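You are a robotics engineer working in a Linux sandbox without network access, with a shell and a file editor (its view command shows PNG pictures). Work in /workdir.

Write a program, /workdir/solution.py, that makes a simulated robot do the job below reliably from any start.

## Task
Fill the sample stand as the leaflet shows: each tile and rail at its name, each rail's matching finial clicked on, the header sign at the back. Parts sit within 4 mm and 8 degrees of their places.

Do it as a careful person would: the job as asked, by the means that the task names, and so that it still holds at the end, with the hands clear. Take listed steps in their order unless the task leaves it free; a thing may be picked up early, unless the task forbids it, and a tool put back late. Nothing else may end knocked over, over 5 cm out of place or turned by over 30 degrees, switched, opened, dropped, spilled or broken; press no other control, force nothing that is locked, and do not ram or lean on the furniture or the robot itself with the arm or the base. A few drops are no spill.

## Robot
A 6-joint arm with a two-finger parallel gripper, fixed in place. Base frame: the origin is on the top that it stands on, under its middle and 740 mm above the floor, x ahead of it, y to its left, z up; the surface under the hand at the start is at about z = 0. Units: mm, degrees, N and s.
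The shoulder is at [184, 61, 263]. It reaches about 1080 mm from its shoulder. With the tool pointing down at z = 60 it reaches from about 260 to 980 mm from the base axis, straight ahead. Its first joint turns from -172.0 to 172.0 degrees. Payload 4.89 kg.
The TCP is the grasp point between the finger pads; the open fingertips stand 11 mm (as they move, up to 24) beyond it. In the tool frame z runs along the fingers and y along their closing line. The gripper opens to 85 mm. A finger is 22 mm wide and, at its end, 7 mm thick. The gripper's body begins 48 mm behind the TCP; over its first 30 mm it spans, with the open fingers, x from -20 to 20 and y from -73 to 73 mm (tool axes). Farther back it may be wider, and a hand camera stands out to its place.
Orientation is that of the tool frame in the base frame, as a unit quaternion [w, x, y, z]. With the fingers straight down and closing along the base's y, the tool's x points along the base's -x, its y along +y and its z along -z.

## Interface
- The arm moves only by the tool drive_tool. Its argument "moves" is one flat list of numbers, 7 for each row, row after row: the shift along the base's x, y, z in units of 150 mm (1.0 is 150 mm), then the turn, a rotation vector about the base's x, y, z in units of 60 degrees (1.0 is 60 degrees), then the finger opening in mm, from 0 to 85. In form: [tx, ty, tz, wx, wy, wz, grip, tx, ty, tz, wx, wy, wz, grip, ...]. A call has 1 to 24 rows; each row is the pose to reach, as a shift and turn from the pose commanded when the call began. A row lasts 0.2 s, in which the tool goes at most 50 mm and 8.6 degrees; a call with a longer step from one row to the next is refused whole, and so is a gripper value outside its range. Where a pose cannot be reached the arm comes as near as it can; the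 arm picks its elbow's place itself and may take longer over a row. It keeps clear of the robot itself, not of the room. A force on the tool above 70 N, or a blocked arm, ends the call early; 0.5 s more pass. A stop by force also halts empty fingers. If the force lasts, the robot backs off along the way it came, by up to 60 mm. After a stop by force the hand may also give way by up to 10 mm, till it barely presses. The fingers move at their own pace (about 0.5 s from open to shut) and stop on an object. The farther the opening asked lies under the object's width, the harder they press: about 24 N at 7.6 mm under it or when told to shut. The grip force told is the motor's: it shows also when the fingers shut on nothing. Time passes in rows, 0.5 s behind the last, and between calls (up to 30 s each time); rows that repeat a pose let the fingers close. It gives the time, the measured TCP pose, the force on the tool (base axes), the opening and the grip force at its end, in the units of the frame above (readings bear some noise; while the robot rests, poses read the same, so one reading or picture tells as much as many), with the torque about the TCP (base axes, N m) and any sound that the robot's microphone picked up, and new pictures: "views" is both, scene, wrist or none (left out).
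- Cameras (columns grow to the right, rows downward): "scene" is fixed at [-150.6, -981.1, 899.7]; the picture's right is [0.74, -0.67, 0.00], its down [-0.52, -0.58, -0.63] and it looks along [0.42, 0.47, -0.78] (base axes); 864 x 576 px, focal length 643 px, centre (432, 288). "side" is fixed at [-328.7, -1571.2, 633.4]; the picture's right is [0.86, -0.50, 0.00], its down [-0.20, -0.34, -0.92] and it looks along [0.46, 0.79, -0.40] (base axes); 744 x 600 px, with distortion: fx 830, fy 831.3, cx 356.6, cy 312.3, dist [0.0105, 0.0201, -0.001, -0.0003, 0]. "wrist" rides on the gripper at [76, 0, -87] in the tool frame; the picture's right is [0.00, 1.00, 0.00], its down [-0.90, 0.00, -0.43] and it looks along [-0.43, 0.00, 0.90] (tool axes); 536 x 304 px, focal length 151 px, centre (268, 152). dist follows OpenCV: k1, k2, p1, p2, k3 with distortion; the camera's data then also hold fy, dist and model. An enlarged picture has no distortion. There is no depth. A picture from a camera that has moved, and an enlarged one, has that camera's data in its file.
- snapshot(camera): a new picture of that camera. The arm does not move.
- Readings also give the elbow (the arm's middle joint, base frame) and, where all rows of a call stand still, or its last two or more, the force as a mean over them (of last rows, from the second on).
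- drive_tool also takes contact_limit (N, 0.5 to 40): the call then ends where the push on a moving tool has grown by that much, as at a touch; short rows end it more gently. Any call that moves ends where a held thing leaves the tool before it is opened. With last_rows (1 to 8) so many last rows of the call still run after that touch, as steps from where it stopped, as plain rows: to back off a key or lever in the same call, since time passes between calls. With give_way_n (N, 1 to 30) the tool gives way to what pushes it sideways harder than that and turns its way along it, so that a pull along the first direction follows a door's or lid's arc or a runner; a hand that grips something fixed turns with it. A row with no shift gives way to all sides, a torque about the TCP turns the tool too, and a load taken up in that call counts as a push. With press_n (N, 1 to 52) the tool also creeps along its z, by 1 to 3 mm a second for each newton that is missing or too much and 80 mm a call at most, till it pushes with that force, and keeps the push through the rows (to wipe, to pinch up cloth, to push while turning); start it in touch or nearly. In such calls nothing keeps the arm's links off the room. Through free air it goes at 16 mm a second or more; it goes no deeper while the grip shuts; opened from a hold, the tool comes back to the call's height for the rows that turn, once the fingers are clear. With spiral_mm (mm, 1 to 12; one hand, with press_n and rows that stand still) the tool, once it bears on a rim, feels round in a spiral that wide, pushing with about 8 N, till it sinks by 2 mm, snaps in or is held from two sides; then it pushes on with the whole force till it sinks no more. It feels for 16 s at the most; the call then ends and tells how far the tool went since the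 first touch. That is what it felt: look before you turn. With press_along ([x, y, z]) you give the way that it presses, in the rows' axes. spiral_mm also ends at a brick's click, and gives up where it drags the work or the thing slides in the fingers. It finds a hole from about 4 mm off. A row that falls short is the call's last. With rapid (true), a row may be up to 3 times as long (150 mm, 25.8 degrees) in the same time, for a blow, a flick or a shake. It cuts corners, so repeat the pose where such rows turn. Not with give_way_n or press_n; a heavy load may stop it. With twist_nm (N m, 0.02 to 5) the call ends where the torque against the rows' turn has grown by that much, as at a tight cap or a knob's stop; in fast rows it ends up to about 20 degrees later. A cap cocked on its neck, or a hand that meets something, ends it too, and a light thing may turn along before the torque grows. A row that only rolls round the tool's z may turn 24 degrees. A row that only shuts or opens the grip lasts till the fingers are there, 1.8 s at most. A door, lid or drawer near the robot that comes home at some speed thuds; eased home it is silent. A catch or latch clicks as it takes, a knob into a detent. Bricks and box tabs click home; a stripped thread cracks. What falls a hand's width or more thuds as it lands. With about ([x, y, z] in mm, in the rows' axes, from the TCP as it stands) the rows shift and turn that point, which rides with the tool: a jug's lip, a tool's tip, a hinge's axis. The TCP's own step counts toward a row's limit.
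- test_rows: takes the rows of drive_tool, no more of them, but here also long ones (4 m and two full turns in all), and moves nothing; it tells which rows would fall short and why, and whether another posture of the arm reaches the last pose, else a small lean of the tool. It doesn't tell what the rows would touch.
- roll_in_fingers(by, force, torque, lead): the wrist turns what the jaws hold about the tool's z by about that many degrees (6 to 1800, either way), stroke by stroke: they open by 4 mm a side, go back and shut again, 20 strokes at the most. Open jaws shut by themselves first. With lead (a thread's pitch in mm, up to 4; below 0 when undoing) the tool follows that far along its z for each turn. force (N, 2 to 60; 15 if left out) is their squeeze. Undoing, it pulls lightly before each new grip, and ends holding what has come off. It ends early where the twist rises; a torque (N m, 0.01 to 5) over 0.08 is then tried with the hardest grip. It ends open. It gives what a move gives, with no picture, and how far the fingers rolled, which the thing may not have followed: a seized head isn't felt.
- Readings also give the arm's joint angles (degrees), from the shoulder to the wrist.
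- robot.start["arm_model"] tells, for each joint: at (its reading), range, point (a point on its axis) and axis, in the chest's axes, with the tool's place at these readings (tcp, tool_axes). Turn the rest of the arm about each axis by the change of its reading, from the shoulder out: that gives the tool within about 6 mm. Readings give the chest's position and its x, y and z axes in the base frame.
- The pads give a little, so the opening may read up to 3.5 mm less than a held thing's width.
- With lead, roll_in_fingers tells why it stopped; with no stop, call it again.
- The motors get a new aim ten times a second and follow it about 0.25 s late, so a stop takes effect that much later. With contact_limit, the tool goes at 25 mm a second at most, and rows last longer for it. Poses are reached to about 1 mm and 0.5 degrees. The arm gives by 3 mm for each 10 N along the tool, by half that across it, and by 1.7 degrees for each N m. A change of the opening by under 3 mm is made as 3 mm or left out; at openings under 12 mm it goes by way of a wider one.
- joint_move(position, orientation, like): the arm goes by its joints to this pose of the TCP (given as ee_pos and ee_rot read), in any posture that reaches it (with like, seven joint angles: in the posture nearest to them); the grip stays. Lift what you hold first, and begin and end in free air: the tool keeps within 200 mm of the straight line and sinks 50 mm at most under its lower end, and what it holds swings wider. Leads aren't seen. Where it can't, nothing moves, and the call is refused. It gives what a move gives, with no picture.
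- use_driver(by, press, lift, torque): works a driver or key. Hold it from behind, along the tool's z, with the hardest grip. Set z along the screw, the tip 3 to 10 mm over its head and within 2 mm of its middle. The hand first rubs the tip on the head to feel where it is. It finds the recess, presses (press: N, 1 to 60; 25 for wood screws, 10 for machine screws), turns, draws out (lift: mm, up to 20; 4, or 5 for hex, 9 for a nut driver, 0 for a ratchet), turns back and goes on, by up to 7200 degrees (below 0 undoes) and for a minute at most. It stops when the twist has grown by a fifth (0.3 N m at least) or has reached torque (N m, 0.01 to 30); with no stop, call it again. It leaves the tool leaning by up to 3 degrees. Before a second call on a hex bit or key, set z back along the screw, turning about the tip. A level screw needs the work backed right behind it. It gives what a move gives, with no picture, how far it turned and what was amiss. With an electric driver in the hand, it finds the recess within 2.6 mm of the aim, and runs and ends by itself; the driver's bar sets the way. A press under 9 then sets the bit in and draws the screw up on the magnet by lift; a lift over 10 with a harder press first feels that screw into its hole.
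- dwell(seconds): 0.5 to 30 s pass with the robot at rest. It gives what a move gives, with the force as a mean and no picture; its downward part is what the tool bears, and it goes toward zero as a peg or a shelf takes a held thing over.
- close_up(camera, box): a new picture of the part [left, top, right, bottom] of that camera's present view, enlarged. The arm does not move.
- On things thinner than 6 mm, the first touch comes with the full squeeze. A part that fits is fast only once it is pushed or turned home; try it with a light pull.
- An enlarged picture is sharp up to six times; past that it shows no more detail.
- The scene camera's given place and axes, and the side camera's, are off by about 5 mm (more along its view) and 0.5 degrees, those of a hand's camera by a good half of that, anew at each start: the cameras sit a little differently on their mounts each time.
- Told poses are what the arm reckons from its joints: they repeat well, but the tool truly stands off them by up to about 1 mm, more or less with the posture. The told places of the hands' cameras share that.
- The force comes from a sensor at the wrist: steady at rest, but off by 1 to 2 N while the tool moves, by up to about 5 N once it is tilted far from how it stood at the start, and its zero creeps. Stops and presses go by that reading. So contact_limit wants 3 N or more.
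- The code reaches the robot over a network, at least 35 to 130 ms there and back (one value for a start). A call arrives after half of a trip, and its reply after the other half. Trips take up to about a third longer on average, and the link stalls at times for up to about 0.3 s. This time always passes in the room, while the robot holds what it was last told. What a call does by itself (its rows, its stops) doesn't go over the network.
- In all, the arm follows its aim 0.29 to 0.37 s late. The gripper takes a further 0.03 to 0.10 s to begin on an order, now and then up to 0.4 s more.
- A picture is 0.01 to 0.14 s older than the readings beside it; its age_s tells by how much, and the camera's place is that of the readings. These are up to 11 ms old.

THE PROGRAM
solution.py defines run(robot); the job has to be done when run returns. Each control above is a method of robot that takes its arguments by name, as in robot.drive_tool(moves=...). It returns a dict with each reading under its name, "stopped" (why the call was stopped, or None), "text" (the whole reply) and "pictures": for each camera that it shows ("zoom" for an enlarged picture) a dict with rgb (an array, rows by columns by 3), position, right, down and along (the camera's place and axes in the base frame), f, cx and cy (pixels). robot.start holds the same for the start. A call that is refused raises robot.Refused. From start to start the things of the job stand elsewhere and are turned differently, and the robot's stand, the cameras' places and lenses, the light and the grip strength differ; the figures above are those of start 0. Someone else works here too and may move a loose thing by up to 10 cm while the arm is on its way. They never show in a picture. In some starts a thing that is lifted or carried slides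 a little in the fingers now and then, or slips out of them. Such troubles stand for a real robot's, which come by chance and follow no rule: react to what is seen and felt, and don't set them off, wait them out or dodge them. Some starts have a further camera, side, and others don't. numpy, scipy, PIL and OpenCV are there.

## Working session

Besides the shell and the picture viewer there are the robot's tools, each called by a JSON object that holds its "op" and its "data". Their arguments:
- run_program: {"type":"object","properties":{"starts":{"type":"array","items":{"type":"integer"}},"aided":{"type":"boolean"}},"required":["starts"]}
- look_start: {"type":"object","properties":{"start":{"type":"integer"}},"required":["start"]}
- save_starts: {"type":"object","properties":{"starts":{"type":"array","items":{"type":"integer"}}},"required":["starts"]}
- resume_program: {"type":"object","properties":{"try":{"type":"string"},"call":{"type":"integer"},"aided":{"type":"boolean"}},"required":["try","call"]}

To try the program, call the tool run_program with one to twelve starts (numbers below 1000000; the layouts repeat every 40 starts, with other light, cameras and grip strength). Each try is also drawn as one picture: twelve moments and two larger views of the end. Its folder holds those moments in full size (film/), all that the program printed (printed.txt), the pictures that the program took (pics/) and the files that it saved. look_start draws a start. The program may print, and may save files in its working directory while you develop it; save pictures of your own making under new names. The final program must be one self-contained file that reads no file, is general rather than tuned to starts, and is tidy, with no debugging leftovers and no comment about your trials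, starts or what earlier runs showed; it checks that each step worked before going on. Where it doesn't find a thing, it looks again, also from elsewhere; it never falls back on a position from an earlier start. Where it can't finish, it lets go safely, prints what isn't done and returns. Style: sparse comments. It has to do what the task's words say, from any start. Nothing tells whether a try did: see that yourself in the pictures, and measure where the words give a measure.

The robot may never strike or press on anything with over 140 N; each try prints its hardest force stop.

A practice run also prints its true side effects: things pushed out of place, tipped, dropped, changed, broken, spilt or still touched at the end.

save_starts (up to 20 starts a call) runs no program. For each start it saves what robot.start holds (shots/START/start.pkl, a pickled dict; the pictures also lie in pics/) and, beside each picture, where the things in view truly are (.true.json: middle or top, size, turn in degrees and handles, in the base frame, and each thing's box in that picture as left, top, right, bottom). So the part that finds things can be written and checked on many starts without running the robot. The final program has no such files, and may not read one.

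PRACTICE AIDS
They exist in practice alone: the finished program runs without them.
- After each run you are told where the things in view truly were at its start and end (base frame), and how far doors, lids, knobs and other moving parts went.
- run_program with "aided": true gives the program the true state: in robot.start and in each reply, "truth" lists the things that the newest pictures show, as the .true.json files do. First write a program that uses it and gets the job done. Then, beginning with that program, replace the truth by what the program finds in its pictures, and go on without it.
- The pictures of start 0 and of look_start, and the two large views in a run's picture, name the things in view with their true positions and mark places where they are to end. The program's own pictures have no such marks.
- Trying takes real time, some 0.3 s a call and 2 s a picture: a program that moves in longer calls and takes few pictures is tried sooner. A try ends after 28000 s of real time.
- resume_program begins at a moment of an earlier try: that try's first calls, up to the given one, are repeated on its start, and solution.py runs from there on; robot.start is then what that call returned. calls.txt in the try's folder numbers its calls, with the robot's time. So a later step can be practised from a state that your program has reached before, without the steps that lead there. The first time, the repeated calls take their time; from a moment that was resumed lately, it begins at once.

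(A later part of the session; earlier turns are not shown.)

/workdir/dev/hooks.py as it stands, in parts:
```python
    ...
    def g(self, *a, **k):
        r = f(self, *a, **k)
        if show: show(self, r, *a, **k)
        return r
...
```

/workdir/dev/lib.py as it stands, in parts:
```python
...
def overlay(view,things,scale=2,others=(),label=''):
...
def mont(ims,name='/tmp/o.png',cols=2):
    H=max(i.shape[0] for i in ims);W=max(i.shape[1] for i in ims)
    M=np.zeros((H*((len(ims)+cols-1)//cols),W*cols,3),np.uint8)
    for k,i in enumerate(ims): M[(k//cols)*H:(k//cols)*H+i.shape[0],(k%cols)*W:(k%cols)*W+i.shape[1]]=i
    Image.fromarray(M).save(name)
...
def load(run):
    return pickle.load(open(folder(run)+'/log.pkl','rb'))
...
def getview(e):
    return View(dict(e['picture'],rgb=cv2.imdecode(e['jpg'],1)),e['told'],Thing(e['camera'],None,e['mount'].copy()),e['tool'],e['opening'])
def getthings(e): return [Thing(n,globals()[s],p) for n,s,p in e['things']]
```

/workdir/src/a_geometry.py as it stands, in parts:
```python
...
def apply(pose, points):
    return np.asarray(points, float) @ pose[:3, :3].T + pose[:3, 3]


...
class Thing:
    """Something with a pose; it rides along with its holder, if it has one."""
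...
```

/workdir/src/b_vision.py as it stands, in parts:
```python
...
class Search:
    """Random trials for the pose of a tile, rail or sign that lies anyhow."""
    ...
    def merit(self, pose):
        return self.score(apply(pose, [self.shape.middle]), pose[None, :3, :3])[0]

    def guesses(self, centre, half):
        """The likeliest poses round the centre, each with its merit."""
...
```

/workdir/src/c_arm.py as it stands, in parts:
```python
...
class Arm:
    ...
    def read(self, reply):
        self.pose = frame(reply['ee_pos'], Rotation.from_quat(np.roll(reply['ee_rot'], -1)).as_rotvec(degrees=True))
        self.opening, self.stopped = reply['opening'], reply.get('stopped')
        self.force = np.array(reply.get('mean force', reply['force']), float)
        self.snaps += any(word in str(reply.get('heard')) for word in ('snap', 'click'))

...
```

```bash
cd /workdir; cat dev/hooks.py dev/lib.py dev/show.py dev/raw.py dev/odd.py dev/build.sh; ls runs | tail -20
```

```text
# ======== development hooks
import pickle, time, traceback, sys
np.set_printoptions(precision=2, suppress=True, linewidth=170)
LOG, T0 = [], time.time()
STATE = {}
def _desc(p): return f'{p[:3,3]} yaw {yaw_of(p):.1f} up {np.degrees(np.arcsin(np.clip(p[:2,2],-1,1)))} {p[2,2]:.2f}'
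def say(*a): print(f"[{STATE.get('clock',0):.0f}]", *a)
def _shape(s): return [k for k, x in globals().items() if x is s][0]
def _truth(name):
    words = name.split()
    for t in STATE.get('truth') or []:
        if all(w in t['name'] for w in words): return f"TRUE {t['centre']} yaw {t['yaw']} tilt {t['tilt']}"
_fit = fit
def fit(thing, views, spread, others=(), axes=None, mount_spread=None, jumps=1):
    before, mb = thing.pose, views[0].mount.pose
    s = _fit(thing, views, spread, others, axes, mount_spread, jumps)
    caller = sys._getframe(1).f_code.co_name
    if not (caller == 'examine' and jumps == 1) and not (caller == 'trials') and caller not in ('ball_guesses', 'guesses'):
        d = inv(before) @ thing.pose
        m = f' mount {views[0].mount.pose[:3,3]} {turn_of(views[0].mount.pose)}' if mount_spread is not None else ''
        say(f' fit {caller} {thing.name} v{[v.index for v in views]} {s:.2f} d{d[:3,3]} {turn_of(d)}{m}')
        for v in views:
            LOG[v.index]['fits'].append((thing.name, _shape(thing.shape), thing.pose, v.mount.pose))
    return s
_view = Arm.view
def view(self, picture, camera):
    v = _view(self, picture, camera); v.index = len(LOG)
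    job = STATE.get('job')
    LOG.append(dict(picture={k: picture[k] for k in ('f', 'cx', 'cy')}, jpg=cv2.imencode('.png', np.asarray(picture['rgb']))[1], told=v.told, mount=v.mount.pose, tool=v.tool, opening=v.opening, camera=camera, fits=[], who=sys._getframe(2).f_code.co_name,
        things=[(t.name, _shape(t.shape), t.pose) for t in job.things] if job else [], clock=STATE.get('clock'), truth=STATE.get('truth')))
    return v
Arm.view = view
_read = Arm.read
def read(self, reply):
    _read(self, reply); STATE['clock'] = reply.get('clock', 0); STATE['text'] = ' | '.join(l for l in reply.get('text','').splitlines() if l.split(':')[0] not in ('clock','ee_pos','ee_rot','force','moment','opening','finger_force','joint angles','elbow','chest position','chest axes'))[:400]; STATE['truth'] = reply.get('truth') or STATE.get('truth'); STATE['q'] = reply.get('joint angles')
    if self.stopped: say('  stop:', self.stopped[:60], self.pose[:3, 3], 'F', self.force, 'o', self.opening)
    if reply.get('heard'): say('  HEARD', reply['heard'], 'F', self.force)
Arm.read = read
def _wrap(cls, name, show=None):
    f = getattr(cls, name)
    def g(self, *a, **k):
        r = f(self, *a, **k)
        if show: show(self, r, *a, **k)
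        return r
    setattr(cls, name, g)
_wrap(Bench, 'confirm', lambda s, r, b, *a: say('located', b.name, r, _desc(b.pose)))
_wrap(Arm, 'feel', lambda s, r, d: say('FEEL', s.pose[:3, 3], s.force, STATE['text'][STATE['text'].find('the tool went'):][:70]))
_wrap(Bench, 'calibrate', lambda s, r: say('calibrated', r, _desc(s.stand.pose), 'white', s.white))
def _survey(s, r):
    say('named', [f'{p.name} {p.local[:2, 3].round()} {p.tone - s.white}' for p in s.parts[:10]])
    if PEEK:
        s.overlook(s.parts[0].middle, 200, s.ahead + 180, 45); s.arm.look(s.parts[0].corners)
_wrap(Bench, 'survey', _survey)
PEEK = False
DROPS = []
#SETTINGS
_approach = Job.approach
def approach(self, part, sockets):
    rnd = STATE.setdefault('rnd', np.random.default_rng(int(abs(self.stand.pose[0, 3]) * 1e4)))
    if 'drops' not in STATE:
        STATE['drops'] = []
        for kind in DROPS:
            names = [p.name for p in self.parts if kind in p.name]
            STATE['drops'].append(names[rnd.integers(len(names))])
    if part.name in STATE['drops']:
        STATE['drops'].remove(part.name)
        follow = self.follow
        def cut(path, opening=None):
            self.follow = follow
            poses = subdivide([self.arm.aim] + path, 20, 6)
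            follow(poses[:1 + rnd.integers(len(poses))])
            say('FORCED DROP', part.name, part.middle)
            load, self.arm.load = self.arm.load, None
            self.arm.set_grip(self.arm.opening + 8); self.arm.drive([self.arm.aim] * 3)
            self.arm.load = load
            self.arm.let_go(None)
            raise Trouble('it slipped out of the fingers (forced)')
        self.follow = cut
    return _approach(self, part, sockets)
Job.approach = approach
def _scan(s, r, part, centre, half):
    LOG[-1]['earlier'] = [(v.index, [(t.name, _shape(t.shape), t.pose) for t in th]) for v, th in s.earlier]
    LOG[-1]['scan'] = (part.name, _shape(part.shape), part.tone, centre, half)
    say('scan', part.name, len(LOG) - 1, centre, half, _truth(part.name), *[f'\n     {m:.2f} {apply(p, part.shape.middle)} {p[:3,2]}' for m, p in STATE['guesses'][:5]], '\n     kept', len(r))
_wrap(Bench, 'scan', _scan)
_wrap(Search, 'guesses', lambda s, r, *a: STATE.update(guesses=r))
_wrap(Search, 'merit', lambda s, r, *a: STATE.update(merit=round(r, 2)))
_wrap(Job, 'sink', lambda s, r, p, k: say('sunk to', round(height_over(k, p), 1)))
_wrap(Job, 'sink_by_corner', lambda s, r, p, k, a: say('sunk to', _desc(inv(k.pose) @ p.pose)))
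_ball = ball_guesses
def ball_guesses(*a):
    STATE['guesses'] = _ball(*a); return STATE['guesses']
def _exam(s, r, p):
    for e in LOG[-2:]:
        if e['who'] == 'examine': e['fits'].append((p.name, _shape(p.shape), p.pose, e['mount']))
    say('examine', p.name, r, len(LOG) - 1, 'merit', STATE.pop('merit', None), p.middle, p.pose[:3, 2], _truth(p.name))
_wrap(Bench, 'examine', _exam)
def _plan(s, r, p):
    tool = p.pose @ inv(r[1][0])
    say('plan', p.name, 'to', r[0][0].holder.name if r[0] else 'table', 'width', r[1][1:], 'tcp in part', inv(r[1][0])[:3, 3], inv(r[1][0])[:3, 2], 'lean', lean_of(tool), 'roll', round(roll_of(tool)), 'room', round(s.room([tool], r[1][1], p), 1))
_wrap(Job, 'plan', _plan)
_wrap(Job, 'fetch', lambda s, r, p, *a: say('fetched', p.name, 'o', s.arm.opening))
_wrap(Job, 'sight', lambda s, r, p, k: say('sight', p.name, r, 'over seat', _desc(inv(k.pose) @ p.pose), 'lean', lean_of(s.arm.aim), 'roll', round(roll_of(s.arm.aim))))
_wrap(Job, 'sits', lambda s, r, p, k, v: say('sits', p.name, k.holder.name, r, _desc(inv(k.pose) @ p.pose) if r else '', _truth(p.name)))
_wrap(Job, 'lay_down', lambda s, r, p: say('laid down', p.name, p.middle, p.pose[:3, 2]))
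_init = Job.__init__
def init(self, robot):
    _init(self, robot); STATE['job'] = self
Job.__init__ = init
_run = run
def run(robot):
    import io, contextlib
    out = io.StringIO()
    with contextlib.redirect_stdout(out):
        try:
            _run(robot)
        except Exception:
            print(traceback.format_exc())
        say('END real', round(time.time() - T0), 'cpu', round(time.process_time()))
    open('trace.txt', 'w').write(out.getvalue())
    pickle.dump(LOG, open('log.pkl', 'wb'))
    print('\n'.join(l[:160] for l in out.getvalue().splitlines() if not l.startswith(('[', '     ')) or 'END' in l))
import sys,pickle,json,glob,time
exec(''.join(open(f).read() for f in sorted(glob.glob('/workdir/src/*.py'))))
from PIL import Image
np.set_printoptions(precision=2,suppress=True,linewidth=160)
def overlay(view,things,scale=2,others=(),label=''):
    im=cv2.resize(np.clip(view.rgb,0,255).astype(np.uint8),None,fx=scale,fy=scale,interpolation=cv2.INTER_CUBIC)
    for t in things:
        tr=Trace(t.shape,t.pose,view,[o for o in others if o is not t and o.name!=t.name])
        if not len(tr.points): continue
        for p,h in zip(tr.pixels,tr.hits()):
            cv2.circle(im,tuple(int(v) for v in np.rint(((p+.5)*scale-.5)*16)),14,(0,255,0) if h else (255,0,0),-1,cv2.LINE_AA,4)
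    cv2.putText(im,str(label),(5,18),0,.6,(255,255,0),2)
    return im
def mont(ims,name='/tmp/o.png',cols=2):
    H=max(i.shape[0] for i in ims);W=max(i.shape[1] for i in ims)
    M=np.zeros((H*((len(ims)+cols-1)//cols),W*cols,3),np.uint8)
    for k,i in enumerate(ims): M[(k//cols)*H:(k//cols)*H+i.shape[0],(k%cols)*W:(k%cols)*W+i.shape[1]]=i
    Image.fromarray(M).save(name)
def desc(p): return f'{p[:3,3]} yaw {yaw_of(p):.2f} up {np.degrees(p[:2,2])}'
def load(run):
    return pickle.load(open(folder(run)+'/log.pkl','rb'))
def folder(run):
    run=str(run)
    if ':' in run:
        a,b=run.split(':'); return f'/workdir/runs/{int(a):03d}_start{b}'
    return glob.glob(f'/workdir/runs/{int(run):03d}_*')[0]
def getview(e):
    return View(dict(e['picture'],rgb=cv2.imdecode(e['jpg'],1)),e['told'],Thing(e['camera'],None,e['mount'].copy()),e['tool'],e['opening'])
def getthings(e): return [Thing(n,globals()[s],p) for n,s,p in e['things']]
exec(open('/workdir/dev/lib.py').read())
L=load(sys.argv[1]); ims=[]; width=int(sys.argv[2])
for i in map(int,sys.argv[3:]):
    e=L[i]; v=getview(e); fits={n:Thing(n,globals()[s],p) for n,s,p,m in e['fits']}
    if e['fits']: v.mount.pose=e['fits'][-1][3]
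    others=[fits.get(t.name,t) for t in getthings(e)]
    ims.append(overlay(v,fits.values(),min(width/v.size[0],width*.6/v.size[1]),others,f"{i} {e['who']}"))
mont(ims,cols=max(1,1700//width))
exec(open('/workdir/dev/lib.py').read())
L=load(sys.argv[1]); w=int(sys.argv[2])
ims=[]
for i in map(int,sys.argv[3:]):
    im=cv2.imdecode(L[i]['jpg'],1); im=cv2.resize(im,None,fx=w/im.shape[1],fy=w/im.shape[1],interpolation=cv2.INTER_CUBIC); cv2.putText(im,f"{i} {L[i]['who']}",(5,18),0,.6,(255,255,0),2); ims.append(im)
mont(ims,cols=max(1,1700//w))
import sys,re,glob,numpy as np
for d in sorted(glob.glob(f'/workdir/runs/{int(sys.argv[1]):03d}_*')):
    print('=====',d.split('/')[-1])
    for l in open(d+'/trace.txt'):
        l=l.rstrip(); show=False
        m=re.search(r'fit (\S+) (.*) v\[.*?\] ([\d.]+) d\[(.*?)\] \[(.*?)\]',l)
        if m:
            dd=np.array(m[4].split(),float); rr=np.array(m[5].split(),float); s=float(m[3])
            if m[1]=='sight' and (s<.62 or abs(dd).max()>2.5 or abs(rr).max()>2): show=True
            if m[1] in('fetch','sits','review','calibrate','take_stock','<genexpr>','aim_scene') and s<.6: show=True
        elif 'FEEL' in l or 'located' in l and 'False' in l or 'left the tool' in l or 'calibrated False' in l: show=True
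        if show: print(l[:int(sys.argv[2]) if len(sys.argv)>2 else 170])
#!/bin/bash
cd /workdir; cat src/*.py > solution.py; [ "$1" = final ] || sed "s/^#SETTINGS/$1/" dev/hooks.py >> solution.py; python3 -c "import solution" && wc -l solution.py
010_start65
010_start74
010_start75
011_start1
012_start54
012_start65
013_start40
013_start53
013_start54
013_start58
013_start66
013_start74
013_start76
013_start79
014_start42
014_start53
014_start58
014_start66
014_start74
014_start79
```

```bash
cd /workdir; sed -n 345,368p src/a_geometry.py; grep -v "^\[[0-9]*\]  fit" runs/014_start79/trace.txt | grep -v "^     " | cut -c1-210 | sed -n 1,175p
```

```text
def gripper(opening):
    """The hand's solids in the tool frame; the camera comes last."""
    h, tip = opening / 2, fingertip(opening)
    solids = []
    for s in (-1, 1):
        solids += [box(-11, 11, s * h, s * (h + 7.5), tip - 38, tip),
                   box(-8, 8, s * (h + 7), s * (h + 14), tip - 38, tip - 6),
                   box(-17, 17, s * (h + 1), s * (h + 22), tip - 50, tip - 37),
                   box(-17, 17, s * (h + 1), s * (h + 33), tip - 60, tip - 44),
                   box(-18, 18, s * (.6 * h + 1), s * (.6 * h + 47), tip - 73, tip - 58),
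                   box(-20, 20, s * 4, s * (63 + .25 * h), -98, tip - 71)]
    return np.array(solids + [box(-20, 20, -30, 30, -80, -50), box(-40, 40, -42, 42, -200, -72),
                              box(-52, 52, -52, 52, -300, -200), box(-62, -30, -20, 20, -122, -74),
                              box(40, 96, -16, 16, -125, -82)])


def skin(solids):
    """Points on the solids' faces, closest together on the small ones."""
    points = []
    for solid in solids:
        half = solid[3:6] + solid[6]
        step = np.clip(np.sort(half)[1] / 2, 4, 12)
[19] located stand True [ 303.07 -476.31    0.  ] yaw -89.8 up [ 0. -0.] 1.00
[26] located tile board False [173.59 -17.05  -0.15] yaw -125.8 up [0.01 0.03] 1.00
[26] located rail board True [ 326.39 -764.5     0.  ] yaw -89.8 up [ 0. -0.] 1.00
[26] located leaflet True [ 462.9  -766.71    0.  ] yaw -86.4 up [ 0. -0.] 1.00
[55] located tile board False [390.34 -39.35  -0.34] yaw -103.4 up [-0.12 -0.  ] 1.00
[69] located tile board False [ 353.23 -931.69   -0.2 ] yaw -161.7 up [0.01 0.02] 1.00
[85] located tile board False [ 159.29 -734.19   -0.32] yaw 55.1 up [0.01 0.14] 1.00
[99] located tile board True [ 321.98 -171.82    0.  ] yaw -89.9 up [ 0. -0.] 1.00
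[137] calibrated True [ 299.89 -479.73   -0.01] yaw -89.9 up [-0.03  0.09] 1.00 white [-0.12  0.12  0.17]
[153] named ['header sign [ -0. 100.] [ 2.29 -0.13 -0.2 ]', 'yellow tile [-48. -15.] [2.58 0.49 1.03]', 'black tile [47. 45.] [ 2.01  0.08 -0.02]', 'green tile [-48. -75.] [ 2.54 -1.13  0.55]', 'cream tile [ 48
[153] plan header sign to stand width (5, 19) tcp in part [-0.    0.   78.12] [ 0.  0. -1.] lean [-0.   -0.13  0.  ] roll 44 room 25.0
[165] fetched header sign o 4.8
[172] sight header sign True over seat [-1.07  0.02 38.63] yaw -0.4 up [-0.01 -0.33] 1.00 lean [-0.11 -0.04  0.  ] roll 20
[176]   stop: stopped in row 9: the force on the tool changed by as much a [ 360.7 -430.2  166.5] F [-0.8  1.5 -1.5] o 4.8
[180]   stop: stopped in row 4: the force on the tool changed by as much a [ 360.4 -426.2  152.3] F [0.3 0.1 0.5] o 4.8
[180] sunk to [ 0.84 -0.45  1.03] yaw -0.1 up [0.08 0.15] 1.00
[189] sits header sign stand False  TRUE [359.0, -425.0, 112.0] yaw -90.0 tilt 2
header sign: it does not sit in its socket
[193] sits header sign stand False  TRUE [359.0, -425.0, 112.0] yaw -90.0 tilt 2
[212] scan header sign 49 [ 358.98 -425.33    0.  ] 150 TRUE [359.0, -425.0, 112.0] yaw -90.0 tilt 2 
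[250] scan header sign 52 [ 358.98 -425.33    0.  ] 260 TRUE [359.0, -425.0, 112.0] yaw -90.0 tilt 2 
[278] examine header sign False 54 merit 0.01 [ 197.57 -143.42  178.56] [-0.17 -0.95 -0.26] TRUE [359.0, -425.0, 112.0] yaw -90.0 tilt 2
[282] examine header sign False 55 merit None [ 138.1  -125.34  147.89] [0.27 0.86 0.44] TRUE [359.0, -425.0, 112.0] yaw -90.0 tilt 2
[285] examine header sign False 56 merit None [ 142.34 -161.94  102.79] [-0.35 -0.76 -0.55] TRUE [359.0, -425.0, 112.0] yaw -90.0 tilt 2
[310] scan header sign 59 [  28.98 -425.48    0.  ] 240 TRUE [359.0, -425.0, 112.0] yaw -90.0 tilt 2 
[352] scan header sign 62 [ 194.11 -711.19    0.  ] 240 TRUE [359.0, -425.0, 112.0] yaw -90.0 tilt 2 
[374] examine header sign False 64 merit 0.04 [ 412.58 -771.73    6.28] [ 0.36 -0.07 -0.93] TRUE [359.0, -425.0, 112.0] yaw -90.0 tilt 2
[378] examine header sign False 65 merit None [ 402.28 -769.84   32.37] [ 0.28  0.61 -0.74] TRUE [359.0, -425.0, 112.0] yaw -90.0 tilt 2
[388] examine header sign False 67 merit None [ 408.17 -802.83   17.07] [-0.26 -0.66  0.7 ] TRUE [359.0, -425.0, 112.0] yaw -90.0 tilt 2
[416] scan header sign 70 [ 193.85 -139.61    0.  ] 240 TRUE [359.0, -425.0, 112.0] yaw -90.0 tilt 2 
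[432] examine header sign False 71 merit 0.01 [287.48  99.95 151.91] [ 0.1   0.05 -0.99] TRUE [359.0, -425.0, 112.0] yaw -90.0 tilt 2
[436] examine header sign False 72 merit None [324.74 130.67 127.3 ] [-0.46  0.51  0.73] TRUE [359.0, -425.0, 112.0] yaw -90.0 tilt 2
[439] examine header sign False 73 merit None [345.43 119.82 121.49] [-0.47 -0.83  0.3 ] TRUE [359.0, -425.0, 112.0] yaw -90.0 tilt 2
[464] scan header sign 76 [ 524.11 -711.04    0.  ] 240 TRUE [359.0, -425.0, 112.0] yaw -90.0 tilt 2 
[482] examine header sign False 78 merit 0.0 [ 317.24 -464.01   82.14] [-0.49  0.86 -0.17] TRUE [359.0, -425.0, 112.0] yaw -90.0 tilt 2
[506] scan header sign 81 [ 523.85 -139.47    0.  ] 240 TRUE [359.0, -425.0, 112.0] yaw -90.0 tilt 2 
[526] examine header sign False 83 merit 0.0 [ 358.18 -375.39  140.57] [ 0.18 -0.96  0.22] TRUE [359.0, -425.0, 112.0] yaw -90.0 tilt 2
[558] scan header sign 87 [ 358.98 -425.33    0.  ] 240 TRUE [359.0, -425.0, 112.0] yaw -90.0 tilt 2 
[575] examine header sign False 88 merit 0.0 [ 170.16 -157.21  104.93] [ 0.71  0.41 -0.57] TRUE [359.0, -425.0, 112.0] yaw -90.0 tilt 2
header sign: it is not to be found
[575] plan yellow tile to stand width (8, 22) tcp in part [-0.    0.   75.18] [ 0.  0. -1.] lean [-0.02  0.22  0.  ] roll 34 room 25.0
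[589] fetched yellow tile o 8.1
[596] sight yellow tile True over seat [-1.   -0.47 39.44] yaw -0.3 up [-0.11 -0.01] 1.00 lean [-0.2  -0.02  0.  ] roll 12
[600]   stop: stopped in row 12: the force on the tool changed by as much  [ 304.2 -495.9  109. ] F [0.1 0.1 1.3] o 8.1
[600] sunk to 0.5
[602] sits yellow tile stand True [-0.03  0.24  0.73] yaw -0.1 up [-0.17  0.05] 1.00 TRUE [305.0, -495.0, 70.0] yaw -90.0 tilt 0
[602] plan black tile to stand width (8, 22) tcp in part [-0.    0.   75.18] [ 0.  0. -1.] lean [-0.08 -0.08  0.  ] roll 33 room 25.0
[613] fetched black tile o 8.1
[618] sight black tile True over seat [-1.17  0.48 38.96] yaw -0.5 up [-0.16 -0.08] 1.00 lean [-0.17 -0.1   0.  ] roll 14
[621]   stop: stopped in row 12: the force on the tool changed by as much  [ 304.1 -426.   108.6] F [0.5 0.6 0.5] o 8.1
[621] sunk to 0.5
[624] sits black tile stand True [-0.08 -0.04  1.  ] yaw -0.2 up [0.84 0.2 ] 1.00 TRUE [304.0, -425.0, 70.0] yaw -89.0 tilt 0
[624] plan green tile to stand width (8, 22) tcp in part [ 3.67  0.   74.7 ] [-0.26  0.   -0.97] lean [15.01  0.09 -0.  ] roll 13 room 25.0
[634] fetched green tile o 5.7
[641] sight green tile True over seat [ 0.81 -0.71 37.92] yaw 0.3 up [-0.84  0.33] 1.00 lean [14.75 -0.    0.  ] roll 13
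[644]   stop: stopped in row 7: the force on the tool changed by as much a [ 303.4 -358.6  130.4] F [0.3 0.4 1.7] o 5.1
[644] sunk to 21.9
[649] sight green tile True over seat [-0.12 -0.56 39.71] yaw -0.0 up [-0.37  0.47] 1.00 lean [15.38 -0.32  0.  ] roll 13
[651]   stop: stopped in row 6: the force on the tool changed by as much a [ 303.7 -359.3  130.5] F [0.7 0.7 1.6] o 5.1
[651] sunk to 23.4
[656]   stop: stopped in row 15: the held thing left the tool; the command [ 303.4 -358.2  144.4] F [0.9 0.7 0.2] o 0.0
green tile: it slipped out of the fingers
[664] sits green tile stand False  TRUE [304.0, -358.0, 77.0] yaw -89.0 tilt 21
[684] scan green tile 105 [ 303.73 -354.86    0.  ] 150 TRUE [304.0, -358.0, 77.0] yaw -89.0 tilt 21 
[722] scan green tile 108 [ 303.73 -354.86    0.  ] 260 TRUE [304.0, -358.0, 77.0] yaw -89.0 tilt 21 
[766] scan green tile 111 [ -26.27 -355.04    0.  ] 240 TRUE [304.0, -358.0, 77.0] yaw -89.0 tilt 21 
[803] scan green tile 114 [ 138.89 -640.74    0.  ] 240 TRUE [304.0, -358.0, 77.0] yaw -89.0 tilt 21 
[820] examine green tile False 115 merit 0.0 [ 294.3  -396.78  142.78] [ 0.1   0.73 -0.68] TRUE [304.0, -358.0, 77.0] yaw -89.0 tilt 21
[830] examine green tile False 117 merit -0.32 [ 288.09 -382.5   129.88] [ 0.22  0.54 -0.81] TRUE [304.0, -358.0, 77.0] yaw -89.0 tilt 21
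[845] examine green tile False 119 merit -0.2 [ 306.2  -380.91  112.86] [-0.12 -0.97  0.23] TRUE [304.0, -358.0, 77.0] yaw -89.0 tilt 21
[875] scan green tile 122 [ 468.89 -640.55    0.  ] 240 TRUE [304.0, -358.0, 77.0] yaw -89.0 tilt 21 
[913] scan green tile 125 [468.57 -68.98   0.  ] 240 TRUE [304.0, -358.0, 77.0] yaw -89.0 tilt 21 
[945] scan green tile 128 [ 633.73 -354.67    0.  ] 240 TRUE [304.0, -358.0, 77.0] yaw -89.0 tilt 21 
[977] scan green tile 131 [ 303.73 -354.86    0.  ] 240 TRUE [304.0, -358.0, 77.0] yaw -89.0 tilt 21 
green tile: it is not to be found
[977] plan cream tile to stand width (8, 22) tcp in part [-0.    0.   75.18] [ 0.  0. -1.] lean [ 0.06  0.13 -0.  ] roll 12 room 25.0
[1000] fetched cream tile o 8.1
[1008] sight cream tile True over seat [ 0.28 -0.75 36.37] yaw -0.3 up [-0.78  0.24] 1.00 lean [-0.19 -0.06  0.  ] roll 6
[1011]   stop: stopped in row 11: the force on the tool changed by as much  [ 248.5 -495.8   88.4] F [0.2 0.5 0.9] o 8.1
[1011] sunk to 0.9
[1013] sits cream tile stand True [-0.1   0.39  0.12] yaw 0.2 up [0.5  0.25] 1.00 TRUE [249.0, -495.0, 46.0] yaw -90.0 tilt 0
[1013] plan red tile to stand width (8, 22) tcp in part [-0.    0.   75.18] [ 0.  0. -1.] lean [ 0.08 -0.05  0.  ] roll 43 room 25.0
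[1026] fetched red tile o 8.1
[1033] sight red tile True over seat [-1.8   0.02 38.68] yaw -0.5 up [-0.15  0.17] 1.00 lean [-0.1  -0.01  0.  ] roll 7
[1037]   stop: stopped in row 12: the force on the tool changed by as much  [ 249.  -426.1   85. ] F [0.3 0.3 0.4] o 8.1
[1037] sunk to 0.5
[1039] sits red tile stand True [-0.09  0.03 -0.33] yaw -0.1 up [0.83 0.25] 1.00 TRUE [249.0, -425.0, 46.0] yaw -89.0 tilt 0
[1039] plan blue tile to stand width (8, 22) tcp in part [-0.    0.   75.18] [ 0.  0. -1.] lean [-0.13  0.09  0.  ] roll 24 room 25.0
[1050] fetched blue tile o 8.1
[1053] FORCED DROP blue tile [ 248.8  -355.19  134.22]
blue tile: it slipped out of the fingers (forced)
[1063] sits blue tile stand True [-0.01  0.17 -0.25] yaw -0.1 up [ 0.21 -0.28] 1.00 TRUE [249.0, -355.0, 46.0] yaw -90.0 tilt 0
[1063] plan nickel rail to stand width (20, 34) tcp in part [-0.   -0.   80.02] [ 0.  0. -1.] lean [ 0.04  0.18 -0.  ] roll -2 room 25.0
[1075] fetched nickel rail o 19.5
[1079] sight nickel rail True over seat [-0.08 -0.86 47.59] yaw -0.3 up [-0.24 -0.39] 1.00 lean [-0.11 -0.07  0.  ] roll 0
[1083]   stop: stopped in row 14: the force on the tool changed by as much  [ 354.4 -595.9   90.3] F [0.3 0.1 0.3] o 19.5
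[1083] sunk to 0.9
[1085] sits nickel rail stand True [ 0.09 -0.06 -0.17] yaw -0.0 up [0.43 0.21] 1.00 TRUE [354.0, -595.0, 55.0] yaw -90.0 tilt 0
[1085] plan copper rail to stand width (20, 34) tcp in part [-0.   -0.   80.02] [ 0.  0. -1.] lean [ 0.05  0.19 -0.  ] roll -3 room 25.0
[1097] fetched copper rail o 19.5
[1104] FORCED DROP copper rail [ 299.95 -594.74   96.58]
copper rail: it slipped out of the fingers (forced)
[1114] sits copper rail stand True [ 0.06  0.18 -1.02] yaw -0.0 up [-0.63 -0.25] 1.00 TRUE [300.0, -594.0, 55.0] yaw -78.0 tilt 0
[1114] plan brass rail to stand width (20, 34) tcp in part [-0.   -0.   80.02] [ 0.  0. -1.] lean [ 0.14  0.14 -0.  ] roll -2 room 25.0
[1126] fetched brass rail o 19.5
[1130] sight brass rail True over seat [ 0.14 -0.78 47.94] yaw -0.3 up [-0.36 -0.1 ] 1.00 lean [-0.11 -0.11  0.  ] roll 5
[1134]   stop: stopped in row 14: the force on the tool changed by as much  [ 246.  -595.5   89.7] F [ 0.4 -0.5  0.7] o 19.5
[1134] sunk to 0.4
[1136] sits brass rail stand True [ 0.05  0.19 -0.6 ] yaw -0.0 up [0.25 0.19] 1.00 TRUE [246.0, -595.0, 55.0] yaw -105.0 tilt 0
[1163] scan nickel finial 154 [ 320.19 -770.02   -0.  ] 260 TRUE [207.0, -769.0, 13.0] yaw 96.0 tilt 90 
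[1174] examine nickel finial True 156 merit 0.0 [ 204.3  -769.44   13.66] [-0.51 -0.86  0.09] TRUE [207.0, -769.0, 13.0] yaw 96.0 tilt 90
[1174] plan nickel finial to nickel rail width (27.0, 34.0) tcp in part [-17.88   0.    28.82] [ 0.87  0.   -0.5 ] lean [ 21.29 -12.63   0.  ] roll 25 room 3.4
nickel finial: it is not where it was
[1215] scan nickel finial 160 [ 204.23 -769.93    0.  ] 150 TRUE [207.0, -769.0, 13.0] yaw 96.0 tilt 90 
[1221] examine nickel finial False 161 merit None [ 213.61 -774.01   19.19] [ 0. -0.  1.] TRUE [207.0, -769.0, 13.0] yaw 96.0 tilt 90
[1248] scan nickel finial 164 [ 204.23 -769.93    0.  ] 260 TRUE [207.0, -769.0, 13.0] yaw 96.0 tilt 90 
[1254] examine nickel finial False 165 merit None [ 219.81 -776.61   23.31] [0. 0. 1.] TRUE [207.0, -769.0, 13.0] yaw 96.0 tilt 90
[1282] scan nickel finial 168 [-125.76 -771.88    0.  ] 240 TRUE [207.0, -769.0, 13.0] yaw 96.0 tilt 90 
[1312] scan nickel finial 171 [  37.55 -485.13    0.  ] 240 TRUE [207.0, -769.0, 13.0] yaw 96.0 tilt 90 
[1331] scan nickel finial 174 [ 367.54 -483.17    0.  ] 240 TRUE [207.0, -769.0, 13.0] yaw 96.0 tilt 90 
[1343] examine nickel finial False 176 merit None [ 293.06 -387.22   63.63] [-0.41  0.9   0.14] TRUE [207.0, -769.0, 13.0] yaw 96.0 tilt 90
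[1357] examine nickel finial False 178 merit None [ 306.84 -384.05   98.61] [ 0.12 -0.86 -0.5 ] TRUE [207.0, -769.0, 13.0] yaw 96.0 tilt 90
[1370] examine nickel finial True 180 merit None [ 280.01 -700.38   19.39] [0.69 0.46 0.56] TRUE [207.0, -769.0, 13.0] yaw 96.0 tilt 90
[1370] plan nickel finial to nickel rail width (27.0, 41.0) tcp in part [-12.47   0.    30.97] [ 0.71 -0.   -0.71] lean [-6.11  9.09  0.  ] roll 66 room 3.1
nickel finial: it is not where it was
[1395] sits nickel finial nickel rail False  TRUE [207.0, -769.0, 13.0] yaw 96.0 tilt 90
[1418] scan nickel finial 185 [ 278.76 -700.16    0.  ] 150 TRUE [207.0, -769.0, 13.0] yaw 96.0 tilt 90 
[1429] examine nickel finial True 187 merit None [ 204.44 -769.51   13.2 ] [-0.99 -0.1   0.01] TRUE [207.0, -769.0, 13.0] yaw 96.0 tilt 90
[1429] plan nickel finial to nickel rail width (27.0, 41.0) tcp in part [-12.47   0.    25.32] [ 0.71  0.   -0.71] lean [  4.54 -44.11   0.  ] roll 66 room 1.2
[1449] fetched nickel finial o 26.1
[1456] sight nickel finial False over seat [-0.32  0.24 33.38] yaw -0.4 up [ 0.75 -0.11] 1.00 lean [-44.62   0.03   0.  ] roll 15
[1468] sight nickel finial False over seat [ 0.16 -0.57 33.95] yaw 0.1 up [ 1.22 -0.07] 1.00 lean [-44.56  -0.1    0.  ] roll 14
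[1480] sight nickel finial False over seat [ 0.27  0.12 32.93] yaw -0.3 up [ 0.58 -0.07] 1.00 lean [-44.65  -0.05   0.  ] roll 15
[1492] sight nickel finial False over seat [-0.56  0.03 33.76] yaw -0.0 up [ 0.92 -0.07] 1.00 lean [-44.61  -0.1    0.  ] roll 14
[1504] sight nickel finial False over seat [ 0.17  0.33 32.52] yaw -0.1 up [ 0.42 -0.34] 1.00 lean [-44.55  -0.15   0.  ] roll 14
[1516] sight nickel finial False over seat [-0.09  0.26 33.05] yaw -0.1 up [ 0.87 -0.12] 1.00 lean [-44.56  -0.15   0.  ] roll 15
[1528] sight nickel finial False over seat [-0.06  0.39 33.1 ] yaw -0.2 up [ 0.5  -0.19] 1.00 lean [-44.55  -0.09   0.  ] roll 15
[1540] sight nickel finial False over seat [-0.48  0.25 32.66] yaw -0.1 up [ 1.41 -0.06] 1.00 lean [-44.61  -0.1    0.  ] roll 14
[1551] sight nickel finial False over seat [ 0.43  0.43 33.19] yaw 0.1 up [ 0.35 -0.27] 1.00 lean [-44.6   -0.11   0.  ] roll 14
[1568]   stop: stopped in row 9: the force on the tool changed by as much a [  60.  -519.9   25.8] F [-0.2  1.3  1.6] o 26.1
[1570] laid down nickel finial [  59.99 -513.11   13.31] [ 0. -1.  0.]
nickel finial: it does not go in
[1596] scan nickel finial 210 [  59.99 -513.11    0.  ] 150 TRUE [60.0, -508.0, 13.0] yaw -179.0 tilt 90 
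[1602] examine nickel finial False 211 merit None [  52.04 -503.59   20.63] [-0.  0.  1.] TRUE [60.0, -508.0, 13.0] yaw -179.0 tilt 90
[1629] scan nickel finial 214 [  59.99 -513.11    0.  ] 260 TRUE [60.0, -508.0, 13.0] yaw -179.0 tilt 90 
[1636] examine nickel finial False 215 merit None [  58.17 -502.32   15.34] [0. 0. 1.] TRUE [60.0, -508.0, 13.0] yaw -179.0 tilt 90
[1667] scan nickel finial 218 [-104.31 -799.29    0.  ] 240 TRUE [60.0, -508.0, 13.0] yaw -179.0 tilt 90 
[1701] scan nickel finial 221 [ 225.68 -798.49    0.  ] 240 TRUE [60.0, -508.0, 13.0] yaw -179.0 tilt 90 
[1731] scan nickel finial 224 [ 224.3  -226.92    0.  ] 240 TRUE [60.0, -508.0, 13.0] yaw -179.0 tilt 90 
[1751] scan nickel finial 227 [ 389.99 -512.31    0.  ] 240 TRUE [60.0, -508.0, 13.0] yaw -179.0 tilt 90 
[1763] examine nickel finial False 229 merit None [ 295.71 -288.74   25.61] [0. 0. 1.] TRUE [60.0, -508.0, 13.0] yaw -179.0 tilt 90
[1788] scan nickel finial 232 [  59.99 -513.11    0.  ] 240 TRUE [60.0, -508.0, 13.0] yaw -179.0 tilt 90 
[1794] examine nickel finial False 233 merit None [  53.34 -503.1    19.2 ] [-0. -0.  1.] TRUE [60.0, -508.0, 13.0] yaw -179.0 tilt 90
[1804] examine nickel finial False 235 merit None [ 249.41 -287.64   25.53] [0. 0. 1.] TRUE [60.0, -508.0, 13.0] yaw -179.0 tilt 90
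nickel finial: it is not to be found
[1829] scan copper finial 238 [ 320.19 -770.02   -0.  ] 260 TRUE [254.0, -718.0, 25.0] yaw -123.0 tilt 0 
[1840] examine copper finial True 240 merit None [ 254.01 -717.93   28.32] [-0. -0.  1.] TRUE [254.0, -718.0, 25.0] yaw -123.0 tilt 0
[1840] plan copper finial to copper rail width (27.0, 41.0) tcp in part [ 0.    0.   32.14] [-0. -0. -1.] lean [ 0.01 -0.01  0.  ] roll 5 room 10.0
[1855] fetched copper finial o 26.7
[1859] sight copper finial True over seat [-1.6  -0.6  32.96] yaw -0.3 up [-1.13 -0.52] 1.00 lean [-0.63 -0.43  0.  ] roll -5
[1862]   stop: stopped in row 10: the force on the tool changed by as much  [ 300.8 -592.8  123.9] F [0.1 0.1 1.4] o 26.7
[1862] sunk to 3.1
[1864]   HEARD snap F [-0.2  1.4 18.9]
[1868] sits copper finial copper rail True [-0.86 -0.72  2.62] yaw -0.0 up [-0.56 -0.67] 1.00 TRUE [300.0, -595.0, 106.0] yaw -108.0 tilt 0
[1879] examine brass finial True 246 merit None [ 204.58 -905.35   18.89] [ 0. -0.  1.] TRUE [205.0, -905.0, 16.0] yaw -61.0 tilt 0
[1879] plan brass finial to brass rail width (27.0, 41.0) tcp in part [ 0.    0.   32.14] [-0. -0. -1.] lean [ 0.  0. -0.] roll 1 room 8.9
[1894] fetched brass finial o 26.7
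[1899] sight brass finial True over seat [-0.66 -1.91 32.16] yaw -0.1 up [-0.15 -0.84] 1.00 lean [ 0.37 -0.04  0.  ] roll 5
[1903]   stop: stopped in row 10: the force on the tool changed by as much  [ 246.7 -593.9  124.5] F [0.4 0.5 1.1] o 26.7
[1903] sunk to 2.4
[1906]   HEARD snap F [ 0.   1.6 20.1]
[1909] sits brass finial brass rail True [-0.49 -0.22  1.75] yaw -0.0 up [-0.21 -0.13] 1.00 TRUE [246.0, -594.0, 106.0] yaw -61.0 tilt 0
[1924] sits brass finial brass rail True [ 0.34 -0.13  0.15] yaw 0.0 up [ 0.2  -0.27] 1.00 TRUE [246.0, -594.0, 106.0] yaw -61.0 tilt 0
[1924] sits copper finial copper rail True [-0.38 -1.03  0.17] yaw -0.0 up [-0.34 -0.59] 1.00 TRUE [300.0, -595.0, 106.0] yaw -108.0 tilt 0
[1924] sits nickel rail stand True [ 0.07  0.06 -0.75] yaw -0.0 up [-0.17 -0.21] 1.00 TRUE [354.0, -595.0, 55.0] yaw -90.0 tilt 0
```

```bash
cd /workdir; python3 dev/show.py 14:79 560 155 156 157 161 186 187 188 189 211; grep -n "nickel finial" runs/014_start79/trace.txt | grep fit | head -20 | cut -c1-170
```

```text
310:[1169]  fit examine nickel finial v[155] 0.50 d[-0.52  1.12 -0.71] [0. 0. 0.]
311:[1174]  fit examine nickel finial v[155, 156] 0.55 d[-0.17 -0.43 -0.82] [-0.  0.  0.]
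314:[1186]  fit fetch nickel finial v[157] 0.36 d[0.06 0.18 0.45] [-0.05  0.01  0.  ]
323:[1221]  fit examine nickel finial v[161] 0.25 d[-5.19 -0.53  1.47] [ 0. -0.  0.]
332:[1254]  fit examine nickel finial v[165] 0.27 d[-0.66 -3.4   0.45] [ 0. -0. -0.]
355:[1338]  fit examine nickel finial v[175] 0.48 d[ 1.24  0.5  -0.5 ] [-0.  0. -0.]
356:[1343]  fit examine nickel finial v[175, 176] 0.44 d[ 6.48  2.98 -2.56] [-0. -0.  0.]
358:[1351]  fit examine nickel finial v[177] 0.40 d[-6.06 -0.05 -2.52] [-0.  0. -0.]
359:[1357]  fit examine nickel finial v[177, 178] 0.46 d[ 0.44 -0.66 -0.9 ] [ 0.  0. -0.]
361:[1365]  fit examine nickel finial v[179] 0.38 d[ 5.43  3.66 -3.  ] [0. 0. 0.]
362:[1370]  fit examine nickel finial v[179, 180] 0.42 d[-1.    0.56 -2.01] [-0. -0. -0.]
365:[1385]  fit fetch nickel finial v[181] 0.43 d[-0.53  0.91 -0.75] [ 0.08  0.   -0.05]
368:[1395]  fit sits nickel finial v[182] 0.27 d[-0.11 -0.1   0.32] [-0.01  0.03  0.  ]
377:[1424]  fit examine nickel finial v[186] 0.58 d[-1.27 -0.19  0.  ] [-0. -0.  0.]
378:[1429]  fit examine nickel finial v[186, 187] 0.61 d[0.95 0.86 2.16] [0. 0. 0.]
381:[1444]  fit fetch nickel finial v[188] 0.55 d[ 0.01 -0.07  0.55] [-0.1  -0.01  0.  ]
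420:[1602]  fit examine nickel finial v[211] 0.27 d[ 1.28  0.94 -1.54] [0. 0. 0.]
429:[1636]  fit examine nickel finial v[215] 0.23 d[-2.46 -0.67  0.92] [-0.  0.  0.]
459:[1758]  fit examine nickel finial v[228] 0.38 d[-1.2   3.37 -1.32] [ 0.  0. -0.]
460:[1763]  fit examine nickel finial v[228, 229] 0.32 d[0.37 0.65 0.87] [0. 0. 0.]
```

View /tmp/o.png

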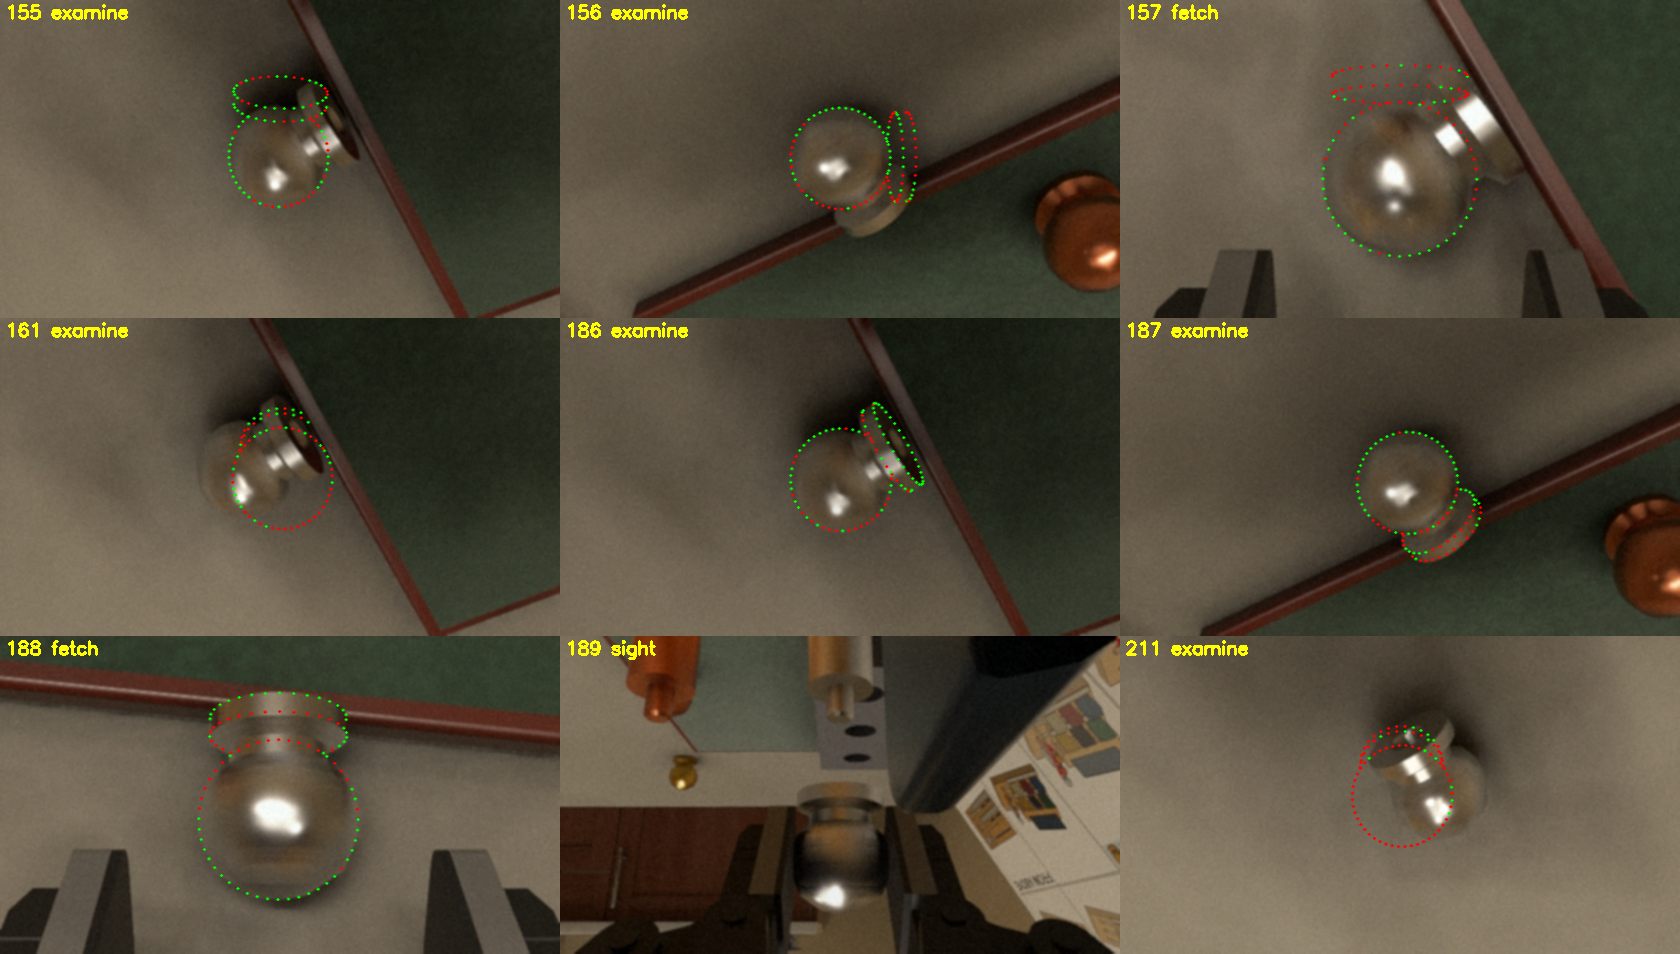

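```bash
cd /workdir; cat > dev/t_search.py <<'EOF'
exec(open('/workdir/dev/lib.py').read())
def case(run, idx):
    L=load(run); e=L[idx]
    name,shape,tone,centre,half=e['scan']
    views=[getview(L[i]) for i in (idx-2,idx-1,idx)]
    things=getthings(e)
    earlier=[(getview(L[i]),[Thing(n,globals()[s],p) for n,s,p in th]) for i,th in e['earlier']]
    part=Thing(name,globals()[shape]); part.tone=tone
    truth=[t for k in (idx-2,idx-1,idx) for t in (L[k]['truth'] or []) if all(w in t['name'] for w in name.split())]
    return part,views,things,earlier,centre,half,truth
if __name__=='__main__' and len(sys.argv)>1:
    ims=[]
    for a in sys.argv[1:]:
        run,idx=a.rsplit(':',1)
        part,views,things,earlier,centre,half,truth=case(run,int(idx))
        print(a,part.name,part.tone,[t.name for t in things],truth[-1]['centre'] if truth else None)
        t=time.time(); s=Search(part,views,things,earlier); g=s.guesses(centre,half); print('time',time.time()-t)
        for m,p in g[:4]: print('  ',round(m,2),apply(p,part.shape.middle),p[:3,2],round(s.merit(p),2))
        for v in views: ims.append(overlay(v,[Thing('x',part.shape,g[0][1])],1,things))
        for m in s.maps:
            o=m[...,0]; im=np.dstack([np.clip(-o,0,1)*120,np.clip(o,0,1)*255,(o==0)*120]).astype(np.uint8)
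            ims.append(cv2.resize(im,None,fx=2,fy=2,interpolation=cv2.INTER_NEAREST))
    mont(ims,cols=3)
EOF
python3 dev/t_search.py 14:79:49 14:79:105 14:53:77
```

```text
14:79:49 header sign [ 2.17 -0.01 -0.03] ['robot', 'stand', 'rail board', 'nickel rail', 'brass rail', 'copper rail', 'leaflet', 'tile board', 'green tile', 'yellow tile', 'red tile', 'cream tile', 'blue tile', 'black tile'] [359.0, -425.0, 112.0]
time 13.935877561569214
   0.75 [ 361.15 -424.73  134.52] [ 0.49  0.   -0.87] 0.1
   0.04 [ 186.33 -499.53   23.23] [0.76 0.56 0.32] 0.04
   0.04 [ 192.09 -500.37   26.27] [0.75 0.57 0.33] 0.04
   0.04 [ 202.98 -494.22   31.6 ] [-0.68 -0.68 -0.3 ] 0.04
14:79:105 green tile [ 2.42 -1.01  0.72] ['robot', 'stand', 'rail board', 'nickel rail', 'brass rail', 'copper rail', 'leaflet', 'tile board', 'red tile', 'cream tile', 'blue tile', 'brass finial', 'yellow tile', 'black tile'] [304.0, -358.0, 77.0]
time 12.546720027923584
   0.23 [ 298.41 -371.15   17.63] [ 0.13  0.7  -0.7 ] 0.0
   0.03 [ 322.39 -398.01   37.72] [ 0.02 -0.96 -0.29] 0.03
   0.02 [ 316.58 -389.52   32.18] [0.24 0.72 0.65] 0.02
   0.02 [ 317.73 -366.07   26.8 ] [ 0.12 -0.85  0.52] 0.02
14:53:77 nickel rail [2.64 0.14 0.31] ['robot', 'stand', 'rail board', 'brass rail', 'copper rail', 'leaflet', 'tile board', 'header sign', 'yellow tile', 'black tile', 'green tile', 'cream tile', 'red tile', 'blue tile'] [383.0, -372.0, 79.0]
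time 12.031243801116943
   0.68 [ 244.88 -427.71    8.6 ] [-1.   -0.03 -0.02] 0.29
   0.64 [ 239.14 -428.4     7.96] [ 1.    0.02 -0.01] 0.29
   0.64 [ 238.84 -428.27    8.21] [ 1.    0.02 -0.02] 0.29
   0.64 [ 238.92 -428.04    8.26] [-1.   -0.03 -0.01] 0.3
```

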